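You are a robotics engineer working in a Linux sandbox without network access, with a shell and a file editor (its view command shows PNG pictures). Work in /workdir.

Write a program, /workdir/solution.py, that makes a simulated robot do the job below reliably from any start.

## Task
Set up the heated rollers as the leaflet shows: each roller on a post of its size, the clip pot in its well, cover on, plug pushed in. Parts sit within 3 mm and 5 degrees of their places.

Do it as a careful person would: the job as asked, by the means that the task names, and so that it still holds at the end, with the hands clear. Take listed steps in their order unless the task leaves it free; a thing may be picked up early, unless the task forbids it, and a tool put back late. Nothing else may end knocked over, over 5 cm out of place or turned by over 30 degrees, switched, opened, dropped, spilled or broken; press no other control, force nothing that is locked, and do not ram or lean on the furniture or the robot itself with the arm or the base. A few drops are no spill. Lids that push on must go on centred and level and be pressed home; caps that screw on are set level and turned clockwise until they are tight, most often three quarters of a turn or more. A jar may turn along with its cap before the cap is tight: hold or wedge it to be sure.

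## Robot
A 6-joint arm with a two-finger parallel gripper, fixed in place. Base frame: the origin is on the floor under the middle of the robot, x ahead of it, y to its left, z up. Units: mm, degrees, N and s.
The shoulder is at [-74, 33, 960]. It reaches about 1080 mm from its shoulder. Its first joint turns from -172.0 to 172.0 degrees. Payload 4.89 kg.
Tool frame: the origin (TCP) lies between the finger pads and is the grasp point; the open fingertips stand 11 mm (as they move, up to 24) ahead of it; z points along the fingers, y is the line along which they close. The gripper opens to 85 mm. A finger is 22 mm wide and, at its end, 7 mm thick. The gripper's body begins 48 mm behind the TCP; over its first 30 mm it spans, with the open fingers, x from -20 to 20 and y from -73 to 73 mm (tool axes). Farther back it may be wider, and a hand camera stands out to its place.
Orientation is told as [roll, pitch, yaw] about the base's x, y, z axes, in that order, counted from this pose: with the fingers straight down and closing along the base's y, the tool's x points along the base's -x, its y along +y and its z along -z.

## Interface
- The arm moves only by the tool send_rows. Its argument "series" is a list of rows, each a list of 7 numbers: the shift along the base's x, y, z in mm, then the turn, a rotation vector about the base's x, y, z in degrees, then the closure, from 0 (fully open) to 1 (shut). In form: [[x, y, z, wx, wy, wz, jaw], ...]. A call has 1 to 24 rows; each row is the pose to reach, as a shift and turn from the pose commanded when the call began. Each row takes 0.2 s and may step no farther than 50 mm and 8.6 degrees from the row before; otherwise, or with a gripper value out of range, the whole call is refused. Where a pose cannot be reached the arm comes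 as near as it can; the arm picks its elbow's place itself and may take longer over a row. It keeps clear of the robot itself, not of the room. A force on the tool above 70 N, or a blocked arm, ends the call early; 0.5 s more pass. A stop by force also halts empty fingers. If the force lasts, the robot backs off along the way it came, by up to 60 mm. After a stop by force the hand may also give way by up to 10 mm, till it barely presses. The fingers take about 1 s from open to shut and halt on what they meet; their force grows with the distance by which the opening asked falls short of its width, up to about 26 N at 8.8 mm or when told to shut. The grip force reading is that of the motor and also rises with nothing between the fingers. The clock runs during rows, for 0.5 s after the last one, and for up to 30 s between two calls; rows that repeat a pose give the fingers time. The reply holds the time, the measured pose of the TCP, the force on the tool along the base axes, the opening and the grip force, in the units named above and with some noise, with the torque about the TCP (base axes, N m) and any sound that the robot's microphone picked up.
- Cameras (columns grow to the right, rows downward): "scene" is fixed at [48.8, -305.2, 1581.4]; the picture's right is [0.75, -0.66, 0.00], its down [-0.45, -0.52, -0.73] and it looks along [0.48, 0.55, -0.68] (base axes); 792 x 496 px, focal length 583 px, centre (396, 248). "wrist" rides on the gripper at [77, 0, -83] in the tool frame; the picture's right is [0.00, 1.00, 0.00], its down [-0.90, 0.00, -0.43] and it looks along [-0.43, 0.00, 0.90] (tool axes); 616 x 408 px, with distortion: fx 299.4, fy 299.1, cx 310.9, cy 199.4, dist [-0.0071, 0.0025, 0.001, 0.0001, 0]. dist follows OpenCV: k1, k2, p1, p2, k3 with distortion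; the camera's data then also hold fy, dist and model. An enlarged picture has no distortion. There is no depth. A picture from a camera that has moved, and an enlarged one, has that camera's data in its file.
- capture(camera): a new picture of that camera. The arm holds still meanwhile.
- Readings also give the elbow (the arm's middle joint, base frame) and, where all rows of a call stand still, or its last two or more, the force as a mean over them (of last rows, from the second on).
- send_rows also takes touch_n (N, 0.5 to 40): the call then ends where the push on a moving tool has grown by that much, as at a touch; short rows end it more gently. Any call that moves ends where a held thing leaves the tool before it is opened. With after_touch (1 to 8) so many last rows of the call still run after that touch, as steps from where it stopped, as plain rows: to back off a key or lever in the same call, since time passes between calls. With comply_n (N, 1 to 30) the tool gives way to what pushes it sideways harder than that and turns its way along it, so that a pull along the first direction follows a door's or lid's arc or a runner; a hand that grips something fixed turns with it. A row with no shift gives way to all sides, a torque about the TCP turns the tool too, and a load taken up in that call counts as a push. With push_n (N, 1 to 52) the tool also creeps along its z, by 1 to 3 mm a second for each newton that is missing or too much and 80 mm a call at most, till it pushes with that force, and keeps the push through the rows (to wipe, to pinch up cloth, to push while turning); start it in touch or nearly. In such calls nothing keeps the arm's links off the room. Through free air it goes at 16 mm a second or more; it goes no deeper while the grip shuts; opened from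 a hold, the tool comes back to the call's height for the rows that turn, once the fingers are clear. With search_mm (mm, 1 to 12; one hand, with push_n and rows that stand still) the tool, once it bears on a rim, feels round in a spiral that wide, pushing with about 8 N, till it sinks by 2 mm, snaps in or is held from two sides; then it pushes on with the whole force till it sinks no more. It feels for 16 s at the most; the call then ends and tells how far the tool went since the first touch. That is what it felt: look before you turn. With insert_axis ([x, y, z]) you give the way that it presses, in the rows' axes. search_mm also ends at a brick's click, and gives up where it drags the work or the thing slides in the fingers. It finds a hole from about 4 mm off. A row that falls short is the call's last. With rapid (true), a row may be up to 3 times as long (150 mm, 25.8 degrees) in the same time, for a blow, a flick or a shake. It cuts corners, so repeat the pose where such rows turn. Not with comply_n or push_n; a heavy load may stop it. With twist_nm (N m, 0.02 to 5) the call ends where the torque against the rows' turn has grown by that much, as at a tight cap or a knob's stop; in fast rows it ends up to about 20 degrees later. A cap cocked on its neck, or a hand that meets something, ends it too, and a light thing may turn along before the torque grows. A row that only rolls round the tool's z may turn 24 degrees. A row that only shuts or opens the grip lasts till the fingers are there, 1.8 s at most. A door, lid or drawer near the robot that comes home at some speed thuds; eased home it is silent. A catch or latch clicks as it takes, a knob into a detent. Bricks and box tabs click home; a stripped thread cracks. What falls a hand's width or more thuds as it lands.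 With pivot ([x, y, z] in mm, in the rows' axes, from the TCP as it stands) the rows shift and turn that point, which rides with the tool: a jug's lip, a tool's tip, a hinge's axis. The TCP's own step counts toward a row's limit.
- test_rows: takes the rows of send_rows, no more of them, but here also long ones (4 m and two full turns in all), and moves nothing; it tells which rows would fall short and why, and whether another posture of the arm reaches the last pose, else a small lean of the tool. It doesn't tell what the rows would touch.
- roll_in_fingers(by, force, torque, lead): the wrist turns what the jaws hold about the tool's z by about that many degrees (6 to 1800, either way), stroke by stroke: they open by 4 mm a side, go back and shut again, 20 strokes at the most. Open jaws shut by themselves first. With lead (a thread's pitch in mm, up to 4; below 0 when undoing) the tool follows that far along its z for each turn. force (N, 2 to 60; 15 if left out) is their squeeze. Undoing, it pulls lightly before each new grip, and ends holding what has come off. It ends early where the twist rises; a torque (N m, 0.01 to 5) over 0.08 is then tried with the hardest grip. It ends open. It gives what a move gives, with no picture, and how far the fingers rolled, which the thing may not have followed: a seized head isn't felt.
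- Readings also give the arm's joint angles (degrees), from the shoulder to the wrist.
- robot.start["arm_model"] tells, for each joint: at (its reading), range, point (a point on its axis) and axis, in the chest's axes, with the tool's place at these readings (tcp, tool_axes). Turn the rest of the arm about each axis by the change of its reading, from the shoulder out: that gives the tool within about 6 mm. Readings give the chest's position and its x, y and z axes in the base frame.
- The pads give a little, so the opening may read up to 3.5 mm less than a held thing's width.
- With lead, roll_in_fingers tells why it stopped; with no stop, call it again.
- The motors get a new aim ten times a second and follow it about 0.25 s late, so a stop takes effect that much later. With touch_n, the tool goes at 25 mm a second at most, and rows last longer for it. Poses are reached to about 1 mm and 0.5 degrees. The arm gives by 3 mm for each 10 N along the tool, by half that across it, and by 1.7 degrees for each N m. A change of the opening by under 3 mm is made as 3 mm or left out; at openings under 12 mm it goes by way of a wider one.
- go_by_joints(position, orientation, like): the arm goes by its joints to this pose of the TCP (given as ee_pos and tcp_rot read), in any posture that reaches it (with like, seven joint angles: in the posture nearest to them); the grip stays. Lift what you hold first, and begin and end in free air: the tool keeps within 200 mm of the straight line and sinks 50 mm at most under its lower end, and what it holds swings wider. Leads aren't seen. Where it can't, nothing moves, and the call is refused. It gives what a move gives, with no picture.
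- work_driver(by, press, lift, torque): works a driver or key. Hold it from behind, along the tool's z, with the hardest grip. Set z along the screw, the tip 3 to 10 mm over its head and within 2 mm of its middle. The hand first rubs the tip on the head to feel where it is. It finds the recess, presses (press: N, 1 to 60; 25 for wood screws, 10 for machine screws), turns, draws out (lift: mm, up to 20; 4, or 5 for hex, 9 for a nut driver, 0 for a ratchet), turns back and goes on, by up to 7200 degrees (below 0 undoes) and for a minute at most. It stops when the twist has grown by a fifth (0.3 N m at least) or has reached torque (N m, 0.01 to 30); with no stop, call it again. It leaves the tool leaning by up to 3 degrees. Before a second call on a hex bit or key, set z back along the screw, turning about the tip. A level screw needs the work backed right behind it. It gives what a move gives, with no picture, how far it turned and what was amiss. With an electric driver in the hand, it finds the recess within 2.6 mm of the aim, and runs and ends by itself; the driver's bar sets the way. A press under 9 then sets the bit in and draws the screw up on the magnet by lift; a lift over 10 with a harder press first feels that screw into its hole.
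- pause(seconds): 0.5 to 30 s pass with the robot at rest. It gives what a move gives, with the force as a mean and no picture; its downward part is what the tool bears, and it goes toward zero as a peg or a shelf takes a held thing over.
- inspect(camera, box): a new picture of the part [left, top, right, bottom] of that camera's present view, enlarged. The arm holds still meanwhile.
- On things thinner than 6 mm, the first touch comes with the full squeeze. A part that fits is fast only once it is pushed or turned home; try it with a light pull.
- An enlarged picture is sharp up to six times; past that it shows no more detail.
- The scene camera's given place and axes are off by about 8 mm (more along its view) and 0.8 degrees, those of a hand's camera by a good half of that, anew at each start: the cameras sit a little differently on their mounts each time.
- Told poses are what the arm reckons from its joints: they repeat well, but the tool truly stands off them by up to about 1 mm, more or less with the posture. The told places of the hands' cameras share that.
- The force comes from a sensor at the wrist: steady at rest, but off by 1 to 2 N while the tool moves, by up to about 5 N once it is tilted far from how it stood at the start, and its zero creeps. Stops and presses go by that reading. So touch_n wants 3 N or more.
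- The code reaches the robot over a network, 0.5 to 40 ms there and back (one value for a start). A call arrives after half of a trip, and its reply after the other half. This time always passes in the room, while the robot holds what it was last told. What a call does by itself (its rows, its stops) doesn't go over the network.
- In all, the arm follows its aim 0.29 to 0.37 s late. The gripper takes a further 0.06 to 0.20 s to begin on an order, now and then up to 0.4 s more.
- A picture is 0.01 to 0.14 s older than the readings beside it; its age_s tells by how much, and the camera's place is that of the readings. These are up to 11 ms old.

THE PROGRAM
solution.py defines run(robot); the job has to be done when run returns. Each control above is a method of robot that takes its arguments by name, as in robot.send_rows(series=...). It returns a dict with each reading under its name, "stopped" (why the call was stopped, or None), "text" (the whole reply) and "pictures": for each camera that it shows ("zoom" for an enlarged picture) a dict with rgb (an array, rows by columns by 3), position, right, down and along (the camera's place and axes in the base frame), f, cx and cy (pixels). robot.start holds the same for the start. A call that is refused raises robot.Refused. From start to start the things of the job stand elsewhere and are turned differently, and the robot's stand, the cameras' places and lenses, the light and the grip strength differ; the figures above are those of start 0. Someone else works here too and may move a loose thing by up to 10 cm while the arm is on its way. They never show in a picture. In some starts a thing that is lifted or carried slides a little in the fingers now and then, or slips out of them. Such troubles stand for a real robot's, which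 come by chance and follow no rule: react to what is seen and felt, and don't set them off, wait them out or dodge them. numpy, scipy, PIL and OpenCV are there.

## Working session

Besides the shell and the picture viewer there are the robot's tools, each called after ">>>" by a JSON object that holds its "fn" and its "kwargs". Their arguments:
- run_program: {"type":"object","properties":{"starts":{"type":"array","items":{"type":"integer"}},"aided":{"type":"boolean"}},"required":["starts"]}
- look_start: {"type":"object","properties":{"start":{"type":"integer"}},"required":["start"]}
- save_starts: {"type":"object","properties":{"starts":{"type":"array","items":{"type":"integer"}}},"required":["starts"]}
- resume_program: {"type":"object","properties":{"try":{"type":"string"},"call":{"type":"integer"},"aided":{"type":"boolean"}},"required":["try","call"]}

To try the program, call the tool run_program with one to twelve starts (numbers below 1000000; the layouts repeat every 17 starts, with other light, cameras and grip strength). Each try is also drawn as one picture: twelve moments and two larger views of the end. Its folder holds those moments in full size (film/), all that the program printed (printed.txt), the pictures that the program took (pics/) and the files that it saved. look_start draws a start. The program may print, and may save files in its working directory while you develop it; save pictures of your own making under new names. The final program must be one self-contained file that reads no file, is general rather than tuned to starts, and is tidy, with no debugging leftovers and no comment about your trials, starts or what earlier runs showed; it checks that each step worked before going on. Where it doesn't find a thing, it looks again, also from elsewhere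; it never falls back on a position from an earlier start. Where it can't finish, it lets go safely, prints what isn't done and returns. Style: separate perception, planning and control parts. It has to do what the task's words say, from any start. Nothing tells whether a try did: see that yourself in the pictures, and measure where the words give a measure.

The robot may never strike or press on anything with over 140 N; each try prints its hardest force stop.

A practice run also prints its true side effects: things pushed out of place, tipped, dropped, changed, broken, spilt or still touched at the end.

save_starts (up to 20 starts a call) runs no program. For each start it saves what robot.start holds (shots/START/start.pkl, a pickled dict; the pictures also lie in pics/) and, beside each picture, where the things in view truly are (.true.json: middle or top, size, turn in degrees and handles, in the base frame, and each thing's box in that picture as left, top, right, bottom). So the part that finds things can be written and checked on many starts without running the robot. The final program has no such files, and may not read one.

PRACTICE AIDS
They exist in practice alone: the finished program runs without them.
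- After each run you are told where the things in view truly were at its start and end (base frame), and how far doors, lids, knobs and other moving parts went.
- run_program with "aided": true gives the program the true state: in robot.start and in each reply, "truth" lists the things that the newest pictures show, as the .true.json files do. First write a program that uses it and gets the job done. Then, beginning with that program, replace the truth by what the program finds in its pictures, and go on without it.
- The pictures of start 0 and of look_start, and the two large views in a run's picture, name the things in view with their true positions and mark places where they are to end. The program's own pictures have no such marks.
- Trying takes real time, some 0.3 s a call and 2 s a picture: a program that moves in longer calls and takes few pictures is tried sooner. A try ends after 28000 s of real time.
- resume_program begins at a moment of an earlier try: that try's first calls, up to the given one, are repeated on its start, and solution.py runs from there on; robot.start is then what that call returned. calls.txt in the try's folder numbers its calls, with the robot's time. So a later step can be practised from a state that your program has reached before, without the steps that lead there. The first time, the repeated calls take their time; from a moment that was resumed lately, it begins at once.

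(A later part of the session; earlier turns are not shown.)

```bash
cd /workdir && ls -la . src dev && wc -l src/*.py
```

```text
.:
total 164
drwxr-xr-x  8 agent agent   4096 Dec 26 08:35 .
drwxr-xr-x 22 root  root    4096 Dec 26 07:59 ..
drwxr-xr-x  2 agent agent   4096 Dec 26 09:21 dev
drwxr-xr-x  2 agent agent   4096 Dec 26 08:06 pics
drwxr-xr-x 23 agent agent   4096 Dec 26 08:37 runs
-rw-r--r--  1 agent agent    567 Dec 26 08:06 sheet.py
drwxr-xr-x 19 agent agent   4096 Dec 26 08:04 shots
-rw-r--r--  1 agent agent 109050 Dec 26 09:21 solution.py
drwxr-xr-x  2 agent agent   4096 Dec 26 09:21 src
drwxr-xr-x  3 agent agent   4096 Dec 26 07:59 start0
-rw-r--r--  1 agent agent  14139 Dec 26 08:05 truth_all.txt

dev:
total 316
drwxr-xr-x 2 agent agent  4096 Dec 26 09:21 .
drwxr-xr-x 8 agent agent  4096 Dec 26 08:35 ..
-rw-r--r-- 1 agent agent    39 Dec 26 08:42 build.sh
-rw-r--r-- 1 agent agent  4277 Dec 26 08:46 cal.pkl
-rw-r--r-- 1 agent agent   358 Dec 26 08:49 cal0.pkl
-rw-r--r-- 1 agent agent  1507 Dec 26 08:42 common.py
-rw-r--r-- 1 agent agent  2356 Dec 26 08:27 e1.py
-rw-r--r-- 1 agent agent  2405 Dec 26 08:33 e2.py
-rw-r--r-- 1 agent agent   849 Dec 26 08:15 m1.py
-rw-r--r-- 1 agent agent  2362 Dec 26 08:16 m2.py
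-rw-r--r-- 1 agent agent  1904 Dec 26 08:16 m3.py
-rw-r--r-- 1 agent agent   118 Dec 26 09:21 mkdev.sh
-rw-r--r-- 1 agent agent   328 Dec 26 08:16 p0.npy
-rw-r--r-- 1 agent agent 73119 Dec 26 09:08 scenes.pkl
-rw-r--r-- 1 agent agent   612 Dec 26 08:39 scenes.py
-rw-r--r-- 1 agent agent   717 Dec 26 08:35 sh.py
-rw-r--r-- 1 agent agent 76162 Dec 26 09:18 sol.py
-rw-r--r-- 1 agent agent   826 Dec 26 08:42 t_cal.py
-rw-r--r-- 1 agent agent   397 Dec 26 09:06 t_cam.py
-rw-r--r-- 1 agent agent  1545 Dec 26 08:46 t_col.py
-rw-r--r-- 1 agent agent   530 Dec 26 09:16 t_cord.py
-rw-r--r-- 1 agent agent   591 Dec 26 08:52 t_crop.py
-rw-r--r-- 1 agent agent   841 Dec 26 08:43 t_fin.py
-rw-r--r-- 1 agent agent  1599 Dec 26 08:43 t_fin2.py
-rw-r--r-- 1 agent agent  3386 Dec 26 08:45 t_fin3.py
-rw-r--r-- 1 agent agent  1840 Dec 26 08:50 t_geo.py
-rw-r--r-- 1 agent agent  1061 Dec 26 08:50 t_geo2.py
-rw-r--r-- 1 agent agent  1497 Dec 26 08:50 t_geo3.py
-rw-r--r-- 1 agent agent   295 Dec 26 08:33 t_ik.py
-rw-r--r-- 1 agent agent   599 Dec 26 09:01 t_lay.py
-rw-r--r-- 1 agent agent  1549 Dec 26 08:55 t_leaf.py
-rw-r--r-- 1 agent agent   912 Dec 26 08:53 t_m.py
-rw-r--r-- 1 agent agent   739 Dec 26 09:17 t_p2.py
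-rw-r--r-- 1 agent agent  1658 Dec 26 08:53 t_parts.py
-rw-r--r-- 1 agent agent  2770 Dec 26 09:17 t_plan.py
-rw-r--r-- 1 agent agent   882 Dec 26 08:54 t_res.py
-rw-r--r-- 1 agent agent   358 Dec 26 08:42 t_scene.py
-rw-r--r-- 1 agent agent   877 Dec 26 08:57 t_things.py
-rw-r--r-- 1 agent agent   296 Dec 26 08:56 t_v.py
-rw-r--r-- 1 agent agent  2998 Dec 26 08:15 vlib.py
-rw-r--r-- 1 agent agent  3262 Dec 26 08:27 xlib.py
-rw-r--r-- 1 agent agent  5115 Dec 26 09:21 z_debug.py

src:
total 140
drwxr-xr-x 2 agent agent  4096 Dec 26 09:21 .
drwxr-xr-x 8 agent agent  4096 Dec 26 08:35 ..
-rw-r--r-- 1 agent agent  3175 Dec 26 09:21 a_head.py
-rw-r--r-- 1 agent agent  6224 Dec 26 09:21 b_geometry.py
-rw-r--r-- 1 agent agent 16628 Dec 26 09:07 c1_view.py
-rw-r--r-- 1 agent agent  5525 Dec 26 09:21 c2_heater.py
-rw-r--r-- 1 agent agent 12642 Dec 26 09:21 c3_parts.py
-rw-r--r-- 1 agent agent  4901 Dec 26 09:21 c4_things.py
-rw-r--r-- 1 agent agent  5001 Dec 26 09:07 d_arm.py
-rw-r--r-- 1 agent agent  5278 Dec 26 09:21 e1_scene.py
-rw-r--r-- 1 agent agent  5211 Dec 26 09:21 e2_grips.py
-rw-r--r-- 1 agent agent 12082 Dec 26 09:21 e3_planner.py
-rw-r--r-- 1 agent agent  3978 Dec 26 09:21 f_control.py
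-rw-r--r-- 1 agent agent 13773 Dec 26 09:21 g_scout.py
-rw-r--r-- 1 agent agent  9517 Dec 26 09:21 h_job.py
    97 src/a_head.py
   211 src/b_geometry.py
   368 src/c1_view.py
   123 src/c2_heater.py
   256 src/c3_parts.py
    95 src/c4_things.py
    94 src/d_arm.py
   125 src/e1_scene.py
   126 src/e2_grips.py
   211 src/e3_planner.py
    99 src/f_control.py
   285 src/g_scout.py
   247 src/h_job.py
  2337 total
```

```bash
cd /workdir && cat src/a_head.py src/b_geometry.py
```

```text
"""Sets up a heated roller set: rollers on their posts, clip pot, cover, plug.

The file has five parts: the sizes of the things, geometry, perception, planning, and control
with the job itself. Lengths are in mm, angles in degrees, poses are 4 x 4 matrices.
"""
import copy
import itertools
import math
from contextlib import suppress
from dataclasses import dataclass, field, replace
from functools import cache, cached_property, partial

import cv2
import numpy as np
from scipy.spatial.transform import Rotation

# ======================================================================================
# The things
# ======================================================================================


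@dataclass(frozen=True)
class Kind:
    """A kind of cylindrical part. Its frame: origin in the middle, z toward its top."""
    name: str
    count: int
    radius: float
    length: float
    hue: float
    hue_range: float
    saturation: float  # the least that still counts as its colour
    tint: tuple  # a mix of red, green and blue that is higher on it than on wood or grey


LARGE = Kind("large roller", 4, 19.0, 62.0, 283.0, 36.0, 0.20, (0.5, -1.0, 0.5))
MEDIUM = Kind("medium roller", 4, 16.0, 62.0, 345.0, 25.0, 0.26, (0.5, -1.0, 0.5))
SMALL = Kind("small roller", 4, 12.5, 62.0, 168.0, 32.0, 0.25, (-1.0, 0.5, 0.5))
POT = Kind("clip pot", 1, 22.5, 60.0, 48.0, 16.0, 0.55, (0.0, 0.73, -1.0))
KINDS = (LARGE, MEDIUM, SMALL, POT)  # in the leaflet's order

RING_WIDTH = 4.0  # of the white rings at a roller's ends
LABEL = (-12.7, 10.0)  # where the pot's white label begins and ends along its axis

# Heater frame: origin on the table under its middle, x toward the well, y toward the large posts.
HEATER_HALF = (145.0, 78.0)
LEDGE_HEIGHT = 49.5
DECK_HALF = (141.2, 74.0)
DECK_HEIGHT = 58.0
DECK_EDGE_HEIGHT = 56.3
POST_HEIGHT = 107.0
POST_COLUMNS = (55.2, -0.8, -56.8, -112.8)
POST_ROWS = {LARGE: 46.3, MEDIUM: -2.7, SMALL: -47.6}
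POST_TOP_RADII = {LARGE: 9.0, MEDIUM: 6.0, SMALL: 3.0}
WELL = (109.0, 0.0, 50.0)
INLET = (145.0, 30.0, 24.0)
INLET_HALF = (9.9, 5.3)


@dataclass(frozen=True)
class Seat:
    """Where the middle of a part of this kind belongs, in the heater's frame."""
    kind: Kind
    place: tuple


SEATS = (*(Seat(kind, (x, y, DECK_HEIGHT + kind.length / 2))
           for kind, y in POST_ROWS.items() for x in POST_COLUMNS),
         Seat(POT, (*WELL[:2], WELL[2] + POT.length / 2)))

# Cover frame: origin in the middle of its rim, x along the handle.
COVER_HALF = (145.0, 78.0)
COVER_HEIGHT = 81.0
HANDLE_HALF = (35.0, 8.0, 11.0)

# Plug frame: origin in the middle of its body, x toward the nose.
PLUG_HALF = (15.0, 12.0, 8.5)
NOSE_HALF = (6.25, 8.5, 4.2)
NOSE_LENGTH = 13.0

MAT_HALF = (135.0, 130.0)
MAT_HEIGHT = 8.0

# Leaflet frame: origin in the middle of its foot, y the way it leans.
LEAFLET_SIZE = (420.0, 297.0)
LEAFLET_LEAN = 25.5

USUAL_TABLE_HEIGHT = 740.0  # only where the search begins; the height is then measured

FULL_OPENING = 85.0


class Trouble(Exception):
    """A step did not work; the job looks again and goes on from what it finds."""


class GiveUp(Exception):
    """The job cannot be finished."""


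# ======================================================================================
# Geometry
# ======================================================================================

X, Y, Z = np.eye(3)


def unit(v):
    v = np.asarray(v, float)
    return v / np.maximum(np.linalg.norm(v, axis=-1, keepdims=True), 1e-12)


def angle_between(a, b):
    return math.degrees(math.acos(np.clip(unit(a) @ unit(b), -1, 1)))


def wrap(angle):
    return (angle + 180) % 360 - 180


def turn(vector):
    """The rotation matrix of a rotation vector in degrees."""
    return Rotation.from_rotvec(np.radians(vector)).as_matrix()


def turn_vector(rotation):
    return np.degrees(Rotation.from_matrix(rotation).as_rotvec())


def turn_onto(a, b):
    """The least rotation that takes direction a to direction b."""
    axis = np.cross(a, b)
    if np.linalg.norm(axis) < 1e-9:
        axis = np.cross(a, X if abs(a[0]) < 0.9 else Y)
    return turn(unit(axis) * angle_between(a, b))


def frame(position=(0, 0, 0), rotation=None):
    pose = np.eye(4)
    pose[:3, 3] = position
    if rotation is not None:
        pose[:3, :3] = rotation
    return pose


def level(position, yaw):
    return frame(position, turn(Z * yaw))


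def bearing_of(direction):
    return math.degrees(math.atan2(direction[1], direction[0]))


def yaw_of(pose):
    return bearing_of(pose[:3, 0])


def inverse(pose):
    return frame(-pose[:3, :3].T @ pose[:3, 3], pose[:3, :3].T)


def carry(pose, points):
    return np.asarray(points, float) @ pose[:3, :3].T + pose[:3, 3]


def shifted(pose, shift):
    return frame(pose[:3, 3] + shift, pose[:3, :3])


def nudged(pose, step):
    """The pose after a shift and a turn (six numbers) along and about its own axes."""
    return pose @ frame(step[:3], turn(step[3:6]))


def gap(a, b):
    """The distance and the angle between two poses."""
    return (np.linalg.norm(a[:3, 3] - b[:3, 3]),
            np.linalg.norm(turn_vector(a[:3, :3].T @ b[:3, :3])))


def ring(radius, height=0.0, count=24):
    a = np.arange(count) * 2 * np.pi / count
    return np.stack([radius * np.cos(a), radius * np.sin(a), np.full(count, float(height))], 1)


def lattice(xs, ys, zs):
    return np.array(list(itertools.product(xs, ys, zs)), float)


POINTING_DOWN = np.diag([-1.0, 1.0, -1.0])


def tool_rotation(yaw, pitch=0.0):
    """Fingers down; with a positive pitch the fingertips swing toward the camera's side."""
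    return turn(Z * yaw) @ turn(Y * pitch) @ POINTING_DOWN


def fingertip_reach(opening):
    """How far the fingertips stand ahead of the TCP."""
    return math.sqrt(57 ** 2 - (opening / 2 - 5.5) ** 2) - 32.4


def finger_balls(opening):
    """Points on the two fingers, as rows of x, y, z and radius in the tool's frame."""
    inner, tip = opening / 2, fingertip_reach(opening)
    across = np.linspace(-11, 11, 5)
    points = np.concatenate([
        lattice(across, (inner, inner + 7.5), (tip,)),
        lattice(across, (inner, inner + 14.5), tip - np.linspace(6.5, 38, 5)),
        lattice((-11, 11), (inner + 7,), tip - np.linspace(6.5, 38, 5))])
    points = np.concatenate([points, points * (1, -1, 1)])
    return np.column_stack([points, np.zeros(len(points))])


def body_balls(opening):
    """Balls that fill the linkages, the palm, the housing and the hand camera."""
    inner, tip = opening / 2, fingertip_reach(opening)
    balls = []

    def bar(start, end, xs, radius, count):
        for t, x, sign in itertools.product(np.linspace(0, 1, count), xs, (1, -1)):
            y, z = np.add(start, t * np.subtract(end, start))
            balls.append((x, sign * y, z, radius))

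    bar((inner + 8, tip - 45), (13, -80), (-13, 0, 13), 7, 4)
    bar((inner + 25, tip - 51), (58 + inner / 10, -68 - inner / 2), (-8, 8), 7.5, 5)
    bar((inner + 17, tip - 47), (inner + 17, tip - 47), (-8, 8), 7, 1)
    bar((8, -60), (32, -80), (-9, 9), 12, 3)
    balls += [(*p, 12) for p in ring(29, -100, 12)]
    balls += [(0, 0, z, 43) for z in (-130, -160)]
    balls += [(82, 0, -100, 25), (55, 0, -115, 14), (-43, 9, -103, 20), (-43, -9, -103, 20)]
    return np.array(balls, float)


def hand_balls(opening):
    return np.concatenate([finger_balls(opening), body_balls(opening)])


@dataclass(eq=False)
class Box:
    pose: np.ndarray
    half: tuple

    @property
    def extent(self):
        return float(np.linalg.norm(self.half))

    def distance(self, points):
        q = np.abs((points - self.pose[:3, 3]) @ self.pose[:3, :3]) - self.half
        return np.linalg.norm(np.maximum(q, 0), axis=-1) + np.minimum(q.max(-1), 0)

    def corners(self, margin=0.0):
        return carry(self.pose, lattice(*[(1, -1)] * 3) * np.add(self.half, margin))


@dataclass(eq=False)
class Cylinder:
    pose: np.ndarray
    radius: float
    length: float

    @property
    def extent(self):
        return math.hypot(self.radius, self.length / 2)

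    def distance(self, points):
        q = (points - self.pose[:3, 3]) @ self.pose[:3, :3]
        out = np.hypot(q[..., 0], q[..., 1]) - self.radius
        over = np.abs(q[..., 2]) - self.length / 2
        return (np.hypot(np.maximum(out, 0), np.maximum(over, 0))
                + np.minimum(np.maximum(out, over), 0))

    def corners(self, margin=0.0):
        return carry(self.pose, np.concatenate([
            ring(self.radius + margin, end * (self.length / 2 + margin)) for end in (1, -1)]))


@dataclass(eq=False)
class Part:
    """A roller or the pot, where it was last seen."""
    kind: Kind
    pose: np.ndarray
    score: float = 1.0  # the share of its outline that was found
    top_evidence: float = math.inf  # the area (mm²) that told its top from its bottom
    examined: bool = False  # from close by

    @property
    def centre(self):
        return self.pose[:3, 3]

    @property
    def axis(self):
        return self.pose[:3, 2]

    @property
    def top(self):
        return self.centre + self.axis * self.kind.length / 2

    @property
    def tilt(self):
        return angle_between(self.axis, Z)

    @property
    def solid(self):
        return Cylinder(self.pose, self.kind.radius, self.kind.length)


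def axis_frame(centre, axis):
    return frame(centre, turn_onto(Z, unit(axis)))
```

```bash
cd /workdir && cat src/f_control.py src/h_job.py
```

```text
# ======================================================================================
# Control
# ======================================================================================

class Hand:
    """Sends motions to the robot and keeps its latest readings."""

    def __init__(self, robot, kinematics):
        self.robot = robot
        self.kinematics = kinematics
        self.reading = robot.start
        self.closure = 0.0
        self.sounds = []

    @property
    def pose(self):
        turned = Rotation.from_euler("xyz", self.reading["tcp_rot"], degrees=True).as_matrix()
        return frame(self.reading["ee_pos"], turned @ POINTING_DOWN)

    @property
    def opening(self):
        return float(np.clip(self.reading["gripper_width"], 0, FULL_OPENING))

    @property
    def force(self):
        return np.array(self.reading.get("mean force", self.reading["force"]), float)

    def send(self, rows, **options):
        series = [[*map(float, row), self.closure] for row in rows]
        self.reading = self.robot.send_rows(series=series, **options)
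        self.sounds += [line for line in self.reading["text"].splitlines() if "heard" in line]
        return self.reading["stopped"]

    def follow(self, poses, **options):
        """Goes through the poses, one to a row. Returns why it stopped early, or None."""
        base = self.pose
        for first in range(0, len(poses), 21):
            chunk = poses[first:first + 21]
            rows = [[*(pose[:3, 3] - base[:3, 3]), *turn_vector(pose[:3, :3] @ base[:3, :3].T)]
                    for pose in chunk]
            stopped = self.send(rows, **options)
            if stopped:
                return stopped
            if "out of reach" in self.reading["text"]:
                return "out of reach"
            base = chunk[-1]
        return None

    def move(self, *waypoints, step=45.0):
        """Moves through free air, pausing at each waypoint so that no corner is cut."""
        poses, last = [], self.pose
        for pose in waypoints:
            poses += [*self.kinematics.between(last, pose, step, 8.0), pose]
            last = pose
        stopped = self.follow(poses)
        if stopped:
            raise Trouble(f"a move ended early ({stopped})")

    def settle(self, pose, tolerance=0.45):
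        """Takes out what is left between the arm's pose and the one asked."""
        for _ in range(3):
            distance, angle = gap(self.pose, pose)
            if distance < tolerance and angle < 0.3:
                break
            self.move(pose)

    def feel(self, goal, touch, step=5.0):
        """Moves straight toward the goal until it is there or meets a push of so many newtons."""
        poses = [*self.kinematics.between(self.pose, goal, step, 3.0), goal]
        stopped = self.follow(poses, touch_n=touch)
        if stopped and "as much as was asked" not in stopped:
            raise Trouble(f"a move ended early ({stopped})")
        return bool(stopped)

    def search(self, direction, push=8.0, width=5.0):
        """Feels round on a rim, pushing this way, until the held thing sinks in."""
        self.send([np.zeros(6)] * 2, push_n=push, search_mm=width,
                  insert_axis=[float(v) for v in direction])

    def short_of(self, goal, direction):
        return float((goal[:3, 3] - self.pose[:3, 3]) @ direction)

    def holds(self, width):
        return -4.0 < self.opening - width < 2.5

    def aim_fingers(self, opening):
        """Sets the opening that the fingers take during the next motion."""
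        self.closure = float(np.clip(1 - opening / FULL_OPENING, 0, 1))

    def set_fingers(self, opening):
        self.aim_fingers(opening)
        self.send([np.zeros(6)])

    def picture(self, camera="wrist", box=None):
        if box is None:
            return self.robot.capture(camera=camera)["pictures"][camera]
        return self.robot.inspect(camera=camera, box=[int(v) for v in box])["pictures"]["zoom"]


class Job:
    """The steps of the leaflet, each of them checked, and the ways back from a step that failed."""

    MOST_TROUBLES = 24
    MOST_STEPS = 150

    def __init__(self, robot):
        self.mishaps = (Trouble, robot.Refused, np.linalg.LinAlgError, cv2.error)
        self.scene = Scene()
        self.pilot = Pilot(robot, self.scene)
        self.hand, self.planner = self.pilot.hand, self.pilot.planner
        self.scout = Scout(self.pilot, self.scene)
        self.begun = False
        self.upset = False

    def run(self):
        troubles = 0
        for _ in range(self.MOST_STEPS):
            step = self.next_step()
            if step is None:
                return
            try:
                step()
            except self.mishaps as trouble:
                print(f"Looking again: {trouble}.")
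                self.upset, troubles = self.begun, troubles + 1
                if troubles > self.MOST_TROUBLES:
                    break
        raise GiveUp("too many steps failed")

    def next_step(self):
        if not self.begun:
            return self.begin
        if self.upset:
            return self.recover
        for kind in KINDS:
            if self.scene.free_seats(kind):
                return partial(self.bring_part, kind)
        if not self.scene.covered:
            return self.put_cover_on
        return None if self.scene.plugged else self.plug_in

    def left_to_do(self):
        scene = self.scene
        left = [f"{len(scene.free_seats(kind))} x {kind.name}" for kind in KINDS
                if scene.free_seats(kind)]
        return left + ["cover"] * (not scene.covered) + ["plug"] * (not scene.plugged)

    # ---- The steps

    def begin(self):
        self.scout.first_look()
        self.begun = True

    def bring_part(self, kind):
        """One move toward seating a part of this kind."""
        move = self.planner.next_part_move(self.hand.pose, kind)
        if move is None:
            raise Trouble(f"no {kind.name} can be taken")
        part = move.part
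        if not part.examined and (part.tilt > 1 or part.kind is POT or part.top_evidence < 150):
            self.scout.examine(part)
            return
        self.approach(move)
        part = self.scout.sight_part(part)
        move = self.planner.next_part_move(self.hand.pose, kind, only=part)
        if move is None:
            return
        self.take(move)
        if move.home:
            self.lower_home(move, POST_HEIGHT - DECK_HEIGHT + 8)
            self.release(move)
            self.scout.confirm_part(Part(kind, move.target))
        else:
            self.set_down(move, move.place)
            self.scene.add(Part(part.kind, move.target))

    def put_cover_on(self):
        scene, scout = self.scene, self.scout
        scout.check_seats([scout.review_heater()])
        if len(scene.taken) < len(SEATS):
            raise Trouble("a part has left its place")
        scout.find_cover()
        self.approach(self.planned(self.planner.cover_move))
        scene.loose_cover = scout.sight_thing(cover_handling(), scene.loose_cover)
        move = self.planned(self.planner.cover_move)
        self.take(move)
        self.lower_home(move, 20.0)
        self.hand.feel(shifted(self.hand.pose, -Z * 4), 10.0, 1.0)
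        self.release(move)
        scout.confirm_cover()

    def plug_in(self):
        scene, scout = self.scene, self.scout
        scout.look_at_inlet()
        scout.find_plug()
        self.approach(self.planned(self.planner.plug_move))
        scene.loose_plug = scout.sight_thing(plug_handling(), scene.loose_plug)
        move = self.planned(self.planner.plug_move)
        self.take(move)
        if move.home:
            self.push_home(move)
            self.release(move)
            scout.confirm_plug()
        else:
            self.set_down(move, move.place)
            scene.loose_plug = move.target

    def recover(self):
        """Empties the hand and brings the scene up to date."""
        about = self.hand.pose[:3, 3]
        self.empty_hand()
        self.scout.review_heater()
        if not self.scene.covered:
            self.scout.survey(about)
        self.upset = False

    # ---- Taking and putting

    def planned(self, plan):
        move = plan(self.hand.pose)
        if move is None:
            raise Trouble("the next thing is out of reach")
        return move

    def approach(self, move):
        self.hand.aim_fingers(move.opening)
        self.pilot.travel(move.behind(move.pick))

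    def take(self, move):
        hand, name = self.hand, move.handling.name
        if max(gap(hand.pose, move.behind(move.pick))) > 0.8:
            self.approach(move)
        self.scout.fresh = False
        if move.part:
            self.scene.loose.remove(move.part)
        if hand.feel(move.pick, 6.0) and gap(hand.pose, move.pick)[0] > 2.5:
            raise Trouble(f"the fingers met something on their way to the {name}")
        hand.set_fingers(0.0)
        if not hand.holds(move.grip.width):
            raise Trouble(f"the fingers did not close on the {name}")
        if move.handling.name == "cover":
            self.scene.loose_cover = None
        self.pilot.held = move
        hand.move(move.above(move.pick))

    def release(self, move):
        self.hand.set_fingers(move.opening)
        self.pilot.held = None
        self.hand.move(move.behind(self.hand.pose))

    def set_down(self, move, pose):
        """Brings the tool down to this pose, or to where the thing touches, and lets go."""
        self.pilot.travel(move.above(pose))
        self.hand.feel(shifted(pose, -Z * 3), 4.0, 4.0)
        self.release(move)

    def line_up(self, move):
        """Checks the hold and the heater from over the seat. False if the heater was moved."""
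        scene, view = self.scene, self.pilot.snap()
        self.scout.check_hold(view, move)
        if move.part:
            view = view.hiding([Part(move.part.kind, view.tool @ inverse(move.grip.tool)).solid])
        seat = inverse(scene.heater) @ move.target
        in_place = self.scout.track_heater(view)
        if not in_place:
            self.scout.review_heater()
        move.target, cost = self.planner.best_target(
            self.hand.pose, move.handling, move.grip,
            scene.heater @ seat @ (SPINS if move.part else SPINS[:1]), scene.solids(), 0.0)
        if cost == np.inf:
            raise Trouble(f"the {move.handling.name} cannot be put home in this grip")
        return in_place

    def lower_home(self, move, free_height):
        """Lowers the thing into its seat, feeling its way for the last stretch."""
        hand = self.hand
        for attempt in range(4):
            self.pilot.travel(move.above(move.place))
            if not self.line_up(move):
                continue
            if max(gap(hand.pose, move.above(move.place))) > 3:
                continue
            hand.move(shifted(move.place, Z * free_height))
            hand.feel(shifted(move.place, -Z * 2), 7.0)
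            if attempt and hand.short_of(move.place, -Z) > 2.5:
                hand.search(-Z)
            if hand.short_of(move.place, -Z) <= 2.5:
                return
            hand.move(move.above(move.place))
        raise Trouble(f"the {move.handling.name} does not go home")

    def push_home(self, move):
        """Pushes the plug into the inlet until it snaps."""
        hand, inward = self.hand, move.target[:3, 0]
        for attempt in range(3):
            self.pilot.travel(self.planner.run_up(move))
            self.scout.check_hold(self.pilot.snap(), move)
            hand.feel(move.drawn_back(LEAST_RUN_UP), 6.0)
            hand.settle(move.drawn_back(LEAST_RUN_UP))
            hand.sounds.clear()
            hand.feel(move.drawn_back(NOSE_LENGTH - 6), 10.0, 2.0)
            if attempt and hand.short_of(move.place, inward) > NOSE_LENGTH - 3:
                hand.search(inward, width=3.0)
            if hand.short_of(move.place, inward) <= NOSE_LENGTH - 3:
                for beyond in (2.0, 4.0, 7.0):
                    hand.feel(move.drawn_back(-beyond), 25.0, 1.5)
                    if any("snap" in sound for sound in hand.sounds):
                        return
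            hand.move(move.drawn_back(LEAST_RUN_UP + 4))
        raise Trouble("the plug does not snap in")

    def empty_hand(self):
        """Puts what the fingers hold back where it came from, and backs away."""
        hand, move = self.hand, self.pilot.held
        if move and hand.holds(move.grip.width):
            self.set_down(move, move.pick)
            return
        self.pilot.held = None
        if hand.closure == 1:
            hand.set_fingers(max(hand.opening + 10, 15))
        if hand.pose[2, 3] < self.scene.table + 200:
            hand.move(self.planner.way_out(hand.pose))

    def let_go(self):
        """Leaves nothing in the fingers, and the hand clear of the things."""
        hand = self.hand
        with suppress(*self.mishaps):
            if self.begun:
                self.empty_hand()
        with suppress(*self.mishaps):
            if self.pilot.held:
                hand.feel(shifted(hand.pose, -Z * (hand.pose[2, 3] - self.scene.table)), 4.0)
                self.release(self.pilot.held)


def run(robot):
    job = Job(robot)
    try:
        job.run()
    except GiveUp as reason:
        job.let_go()
        print(f"Not done, as {reason}: {', '.join(job.left_to_do())}.")
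    else:
        print("Done: rollers and pot seated, cover on, plug in.")
```

```bash
cd /workdir && cat src/g_scout.py dev/z_debug.py
```

```text
class Pilot:
    """Takes the hand, with what it holds, along planned routes, and takes pictures."""

    def __init__(self, robot, scene):
        kinematics = Kinematics(robot.start)
        self.hand = Hand(robot, kinematics)
        self.mount = Mount()
        self.lens = View(robot.start["pictures"]["wrist"], self.mount)
        self.planner = Planner(kinematics, inverse(self.hand.pose) @ self.lens.told, scene)
        self.held = None  # the move under way, while its thing is in the fingers

    @property
    def bulk(self):
        """The opening and the load to plan for."""
        if self.held:
            return self.held.grip.width, self.held.load
        return max(self.hand.opening, FULL_OPENING * (1 - self.hand.closure)), NO_LOAD

    def go(self, route):
        if route is None:
            raise Trouble("there is no free way for the hand")
        self.hand.move(*route)

    def travel(self, goal):
        self.go(self.planner.route(self.hand.pose, goal, *self.bulk))

    def snap(self, point=None, zoom=1.0):
        """A view from where the hand is; with a point, enlarged about that point."""
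        box = None
        if point is not None:
            local = carry(inverse(self.hand.pose @ self.planner.camera), point)
            half = self.lens.size / (2 * zoom)
            middle = np.clip(self.lens.centre + self.lens.focal * local[:2] / local[2], half,
                             self.lens.size - half)
            box = [*(middle - half), *(middle + half)]
        return View(self.hand.picture("wrist", box), self.mount, self.hand.pose, self.hand.opening)

    def look_at(self, point, distance, bearing, slant, zoom=None):
        if not self.held:
            self.hand.aim_fingers(FULL_OPENING)
        self.go(self.planner.route_to_view(self.hand.pose, point, distance, bearing, slant,
                                           *self.bulk))
        return self.snap(point, zoom) if zoom else self.snap()


class Scout:
    """Takes the camera to where it can see, and keeps the scene up to date."""

    # Where to look, one place after the other, in the heater's frame.
    PART_PLACES = ((-320, 30), (-40, -30), (-330, -150), (-400, 150), (0, -170), (230, 30))
    END_PLACES = ((270, 0), (420, 20), (240, 170), (260, -160), (0, -120), (-300, 0))

    def __init__(self, pilot, scene):
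        self.pilot, self.scene = pilot, scene
        self.fresh = False  # nothing was handled since the last survey

    def place(self, x, y, z=0.0):
        return carry(self.scene.heater, (x, y, z))

    def look_from_front(self, point, distance, aside=0.0, slant=20.0):
        return self.pilot.look_at(point, distance, yaw_of(self.scene.heater) - 90 + aside, slant)

    def look_round(self, point):
        return [self.look_from_front(point, *wish) for wish in ((420, 10), (400, 80), (400, -50, 10))]

    # ---- The heater

    def heater_guesses(self):
        """Where the scene camera shows something like the heater; then all round the robot."""
        base = self.pilot.planner.kinematics.origin * (1, 1, 0) + Z * USUAL_TABLE_HEIGHT
        for _ in range(2):
            view = View(self.pilot.hand.picture("scene"), Mount())
            for pose, _ in search_heater(view, base + X * 240, 900, range(0, 360, 4), 6.0, 3):
                outward = pose[:3, 3] - base
                if 300 < np.linalg.norm(outward) < 950:
                    yield pose if pose[:3, 1] @ outward > 0 else pose @ SPINS[12]
        for bearing in (0, 35, 70, -35, -70):
            yield level(base + turn(Z * bearing) @ X * 580, bearing - 90)

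    def locate_heater(self):
        """Finds the heater and the camera's mount. Gives the views that showed it."""
        scene = self.scene
        for scene.heater in self.heater_guesses():
            try:
                views = [self.look_from_front(self.place(0, 0, 70), 390)]
            except Trouble:
                continue
            first = find_heater(views[0], self.place(0, 0), 260, range(0, 360, 4), rise=10)
            if first is None:
                continue
            scene.heater = first
            views += [self.look_from_front(self.place(0, 0, 70), 350, *wish)
                      for wish in ((-80, 30), (80, 10))]
            guesses = [find_heater(view, first[:3, 3], 60, yaw_of(first) + span(8, 4), rise=10)
                       for view in views]
            if all(guess is not None for guess in guesses):
                scene.heater, share = calibrate(views, guesses)
                if share > 0.55:
                    return views
        raise GiveUp("the heater was not found")

    def first_look(self):
        scene = self.scene
        near = self.locate_heater()
        end = self.look_from_front(self.place(*self.END_PLACES[0], 50), 450, -20, 15)
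        around = self.look_round(self.place(*self.PART_PLACES[0], 35))
        scene.heater, share = calibrate([*near, end, *around], [scene.heater] * 7)
        if share < 0.45:
            raise Trouble("the heater was moved")
        scene.mat = find_mat(around, scene.heater)
        scene.leaflet = find_leaflet(near + around, scene.heater)
        self.note_cover(end, self.place(330, 0))
        self.survey(first_views=around)

    def track_heater(self, view):
        """Whether the view shows the heater about where it was. If so, notes just where."""
        scene = self.scene
        pose, share = fit_heater(view, scene.heater, scene.taken, scene.covered)
        if share > 0.5:
            scene.heater = pose
        return share > 0.5

    def review_heater(self):
        """Looks at the heater from above, and seeks it if it was moved. Gives the view."""
        scene = self.scene
        for distance, aside, slant in ((330, 0, 15), (400, 70, 10), (400, -70, 10), (480, 0, 5)):
            view = self.look_from_front(self.place(0, 0, 70), distance, aside, slant)
            if self.track_heater(view):
                return view
            found = find_heater(view, self.place(0, 0), 200, yaw_of(scene.heater) + span(60, 3),
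                                scene.taken, scene.covered)
            if found is not None:
                scene.heater = found
                return view
        raise Trouble("the heater is not to be seen")

    # ---- The rollers and the pot

    def check_seats(self, views):
        """Forgets the seated parts that the views show to be gone."""
        scene = self.scene
        scene.taken = [seat for seat in scene.taken
                       if verdict_on(scene.part_in(seat), views, scene.parts) is not False]

    def survey(self, about=None, first_views=None):
        """Finds the loose parts anew, beginning about this point, until none is missing."""
        scene = self.scene
        places = [self.place(*place) for place in self.PART_PLACES]
        if about is not None:
            places.insert(0, about * (1, 1, 0) + Z * scene.table)
        doubtful = list(scene.loose)
        for place in places:
            views, first_views = first_views or self.look_round(place + Z * 35), None
            self.check_seats(views)
            scene.loose = [part for part in scene.loose if part not in doubtful
                           or sum(view.sees(part.centre[None])[0] for view in views) < 2]
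            zone = place + lattice(span(320, 8), span(320, 8), (16, 38, 62, 90, 120))
            zone = zone[points_clearance(zone[:, None], np.zeros(1), scene.backdrop()) > 0]
            for kind in filter(scene.missing, KINDS):
                for part in find_parts(kind, views, scene.missing(kind), scene.parts, zone,
                                       scene.table):
                    scene.add(part)
            if not any(map(scene.missing, KINDS)):
                break
        self.fresh = True

    def examine(self, part):
        """Looks at a part from close by, until it is sure how it lies and which end is its top."""
        scene = self.scene
        side = self.pilot.planner.kinematics.origin - part.centre
        if part.tilt > 5:
            side = part.axis * (-1 if part.tilt < 60 else np.sign(part.axis[:2] @ side[:2]))
        alike = [other for other in scene.parts if other.kind is part.kind and other is not part]
        views, found = [], None
        for aside in (40, -40, 100, -100):
            views.append(self.pilot.look_at(part.centre, 220, bearing_of(side) + aside, 38, 1.6))
            if len(views) > 1:
                found = part_near(Evidence(part.kind, views, alike), part.centre, scene.table)
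                if found is None or found.top_evidence > 150:
                    break
        scene.loose.remove(part)
        if found is None:
            raise Trouble(f"a {part.kind.name} is not where it was seen")
        scene.add(replace(found, examined=True))

    def sight_part(self, part):
        """Looks from where the hand is at the part and its neighbours. Gives the part as seen."""
        scene, view = self.scene, self.pilot.snap()
        near = [other for other in scene.loose if np.linalg.norm(other.centre - part.centre) < 110]
        seen = {other: follow_part(view.hiding(scene.in_front(other, view.eye)), other)
                for other in near}
        verdicts = {other: verdict_on(seen[other], [view], scene.parts) for other in near}
        if seen[part].score < 0.45 or not verdicts[part]:
            scene.loose.remove(part)
            raise Trouble(f"a {part.kind.name} is not where it was seen")
        for other in near:
            if other is part or (seen[other].score > 0.6 and verdicts[other]):
                scene.loose[scene.loose.index(other)] = seen[other]
        known = [other.solid for other in scene.parts] + scene.backdrop()[:1]
        if not self.fresh and (False in verdicts.values()
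                               or stray_colour(view, part.centre, known) > 150):
            raise Trouble("things about the part were moved")
        return seen[part]

    def confirm_part(self, part):
        """Checks that the part just released sits in its seat, and notes that."""
        scene, view = self.scene, self.pilot.snap()
        seen = fit_part(part.kind, [view.hiding(scene.in_front(part, view.eye))], part.pose,
                        (1.5, 1.5, 3, 2, 2, 0), (4, 2, 1.5))
        if seen.score < 0.45 or gap(seen.pose, part.pose)[0] > 3 or seen.tilt > 4:
            raise Trouble(f"a {part.kind.name} does not sit in its place")
        scene.add(part)

    # ---- The cover and the plug

    def note_cover(self, view, about):
        pose, share = search_cover(view, about, 260)
        self.scene.loose_cover = pose if share > 0.5 else None
        return share > 0.5

    def find_cover(self):
        scene = self.scene
        places = [self.place(*place) for place in self.END_PLACES]
        if scene.loose_cover is not None:
            places.insert(0, scene.loose_cover[:3, 3])
        for place in places:
            if self.note_cover(self.look_from_front(place + Z * 50, 420, 0, 15), place):
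                return
        raise Trouble("the cover is not to be seen")

    def find_plug(self):
        scene = self.scene
        places = [self.place(*place) for place in ((220, 110), *self.END_PLACES[:4])]
        if scene.loose_plug is not None:
            places.insert(0, scene.loose_plug[:3, 3] - Z * PLUG_HALF[2])
        for place in places:
            pose, share = search_plug(self.look_from_front(place, 300, 45, 15), place, 170)
            if share > 0.7:
                scene.loose_plug = pose
                return
        raise Trouble("the plug is not to be seen")

    def sight_thing(self, handling, pose):
        """Looks from where the hand is at the cover or the plug. Gives its pose as seen."""
        pose, share = fit_outline([self.pilot.snap()], handling.outline, pose, (5, 5, 0, 0, 0, 4),
                                  (10, 5, 2.5, 1.5))
        if share < 0.45:
            raise Trouble(f"the {handling.name} is not where it was seen")
        return pose

    def check_hold(self, view, move):
        """Notes how the thing now sits in the fingers; it may have slid or swung between them."""
        pose, share = fit_outline([view], move.handling.outline, view.tool @ inverse(move.grip.tool),
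                                  (3, 0.4, 3, 0.3, 4, 0.3), (14, 7, 3, 2, 1.5),
                                  view.tool @ frame(Z * 12))
        if share < 0.4:
            raise Trouble(f"the {move.handling.name} has shifted in the fingers")
        move.grip = Grip(inverse(pose) @ view.tool, move.grip.width)

    def confirm_cover(self):
        """Checks that the cover just released sits level on the heater, and notes that."""
        scene = self.scene
        pose, share = fit_outline([self.pilot.snap()], cover_outline, scene.cover_seat,
                                  (2, 2, 3, 1, 2, 1), (6, 3, 2))
        distance, angle = gap(pose, scene.cover_seat)
        if share < 0.35 or distance > 3.5 or angle > 2:
            raise Trouble("the cover does not sit in its place")
        scene.covered = True

    def look_at_inlet(self):
        view = self.pilot.look_at(self.place(*INLET) + Z * 40, 290, yaw_of(self.scene.heater) - 25, 38)
        if not self.track_heater(view):
            self.review_heater()
        return view

    def confirm_plug(self):
        """Checks that the plug's body lies against the heater, and notes that."""
        scene, view = self.scene, self.look_at_inlet()
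        pose, share = fit_outline([view], partial(plug_outline, with_nose=False), scene.plug_seat,
                                  (4, 2, 0.3, 0, 0, 3), (6, 3, 1.5))
        if share < 0.4 or gap(pose, scene.plug_seat)[0] > 3:
            raise Trouble("the plug does not sit in the inlet")
        scene.plugged = True


# ---- development only: logging
import pickle as _pk, time as _time, traceback as _tb, sys as _sys
np.set_printoptions(precision=1, suppress=True, linewidth=200)
_LOG=[]; _SHOTS=[]; _J={}
def _log(*a):
    j=_J.get('job'); t=j.hand.reading['time'] if j else 0
    _LOG.append(f"{t:6.1f} "+' '.join(str(x) for x in a))
def _truth(name,near):
    L=[t for t in (_J.get('truth') or []) if name.split()[0] in t['name']]
    return min(L,key=lambda t:np.linalg.norm(np.array(t['centre'])-near)) if L else None
def _err(name,c):
    t=_truth(name,c)
    return '' if t is None else f"err{c-np.array(t['centre'])} ttilt {t['tilt']}"
def _rel(p): return carry(inverse(_J['job'].scene.heater),p)
def _wrap(cls,name,after=None,before=None):
    f=getattr(cls,name)
    def g(self,*a,**k):
        if before: before(self,*a,**k)
        r=f(self,*a,**k)
        if after: after(self,r,*a,**k)
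        return r
    setattr(cls,name,g)
def _picture(self,camera='wrist',box=None):
    r=self.robot.capture(camera=camera) if box is None else self.robot.inspect(camera=camera,box=[int(v) for v in box])
    p=r['pictures']['zoom' if box is not None else camera]
    if r.get('truth'): _J['truth']=r['truth']
    fr=[f.name for f in _tb.extract_stack()[:-1] if f.name not in('g','snap','look_at','look_from_front','<listcomp>','look_round')][-1]
    j=_J['job']; sc=j.scene; mv=j.pilot.held
    s={k:v for k,v in p.items() if k!='rgb'}
    s.update(jpg=cv2.imencode('.webp',p['rgb'],[cv2.IMWRITE_WEBP_QUALITY,97])[1].tobytes(),tag=fr,cam=camera,tool=self.pose,opening=self.opening,truth=r.get('truth'),time=self.reading['time'],mount=j.pilot.mount.error.copy(),
      scene=dict(heater=sc.heater,leaflet=sc.leaflet,mat=sc.mat,loose_cover=sc.loose_cover,loose_plug=sc.loose_plug,covered=sc.covered),loose=[(KINDS.index(q.kind),q.pose) for q in sc.loose],taken=[SEATS.index(x) for x in sc.taken],held=mv and (mv.handling.name,mv.grip.tool,mv.target))
    _SHOTS.append(s); _log(f'#{len(_SHOTS)-1}',fr)
    return p
Hand.picture=_picture
_fit=fit_outline
def fit_outline(views,outline_of,pose,leeway,reaches,pivot=None):
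    r=_fit(views,outline_of,pose,leeway,reaches,pivot)
    who=_sys._getframe(1).f_code.co_name; who2=_sys._getframe(2).f_code.co_name
    if who in('sight_thing','check_hold','confirm_cover','confirm_plug') or who2 in('track_heater','confirm_part'):
        base=pose if pivot is None else pivot; d=inverse(base)@r[0]@inverse(pose)@base
        _log('   fit',who if who not in('fit_heater','fit_part') else who2,d[:3,3],turn_vector(d[:3,:3]),f'share {r[1]:.2f}')
    return r
_stray=stray_colour
def stray_colour(*a):
    r=_stray(*a)
    if r>20: _log('   stray',round(r))
    return r
_verdict=verdict_on
def verdict_on(part,*a):
    r=_verdict(part,*a)
    if r is False: _log('   verdict no',part.kind.name,_rel(part.centre))
    return r
def _sent(self,r,rows,**k):
    if k or r: _log('   send',len(rows),k,(r or '')[:60],'F',self.force,_rel(self.pose[:3,3]),[l for l in self.reading['text'].splitlines() if 'heard' in l] or '')
    elif 'heard' in self.reading['text']: _log('   ',[l for l in self.reading['text'].splitlines() if 'heard' in l])
_wrap(Hand,'send',_sent)
def _parts(self,r,*a,**k):
    sc=self.scene; _log('survey: taken',len(sc.taken),'missing',[sc.missing(k) for k in KINDS],'mat',None if sc.mat is None else _rel(sc.mat[:3,3]),'leaf',None if sc.leaflet is None else _rel(sc.leaflet[:3,3]),'H',sc.heater[:3,3],round(yaw_of(sc.heater),2),'mount',self.pilot.mount.error)
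    for q in sc.loose: _log('     ',q.kind.name,_rel(q.centre),round(q.tilt),f'{q.score:.2f}',round(q.top_evidence) if q.top_evidence<1e9 else '',_err(q.kind.name,q.centre))
_wrap(Scout,'survey',_parts)
def _ex(self,r,part):
    q=self.scene.loose[-1] if self.scene.loose else part; _log('examined',q.kind.name,_rel(q.centre),'axis',q.axis@self.scene.heater[:3,:3],round(q.tilt),f'{q.score:.2f}',round(q.top_evidence),'moved',q.centre-part.centre,_err(q.kind.name,q.centre))
_wrap(Scout,'examine',_ex)
_wrap(Scout,'sight_part',lambda s,q,part:_log('   sighted',q.centre-part.centre,f'{q.score:.2f}',_err(q.kind.name,q.centre)))
_wrap(Job,'take',lambda s,r,m:_log('   took',s.hand.opening),lambda s,m:_log('TAKE',m.handling.name,_rel(m.origin[:3,3]),'home' if m.home else 'aside',_rel(m.target[:3,3]),'slant',round(m.grip.slant),'tilt',round(angle_between(m.pick[:3,2],-Z)),f'cost {m.cost:.1f}'))
def _relz(s,m):
    d=inverse(m.place)@s.hand.pose; _log('   release, off',d[:3,3],turn_vector(d[:3,:3]))
_wrap(Job,'release',None,_relz)
_run=run
def print(*a,**k):
    import builtins; _log('PRINT',*a); builtins.print(*a,**k)
def run(robot):
    init=Job.__init__
    def keep(self,r): init(self,r); _J['job']=self
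    Job.__init__=keep; t0=_time.time()
    try: _run(robot)
    except Exception: _log(_tb.format_exc()); print(_tb.format_exc()[-600:])
    finally:
        _log('real',round(_time.time()-t0),'cpu',round(_time.process_time()))
        open('log.txt','w').write('\n'.join(_LOG)+'\n'); _pk.dump(dict(shots=_SHOTS,start={k:v for k,v in robot.start.items() if k not in('pictures',)}),open('data.pkl','wb'))
```

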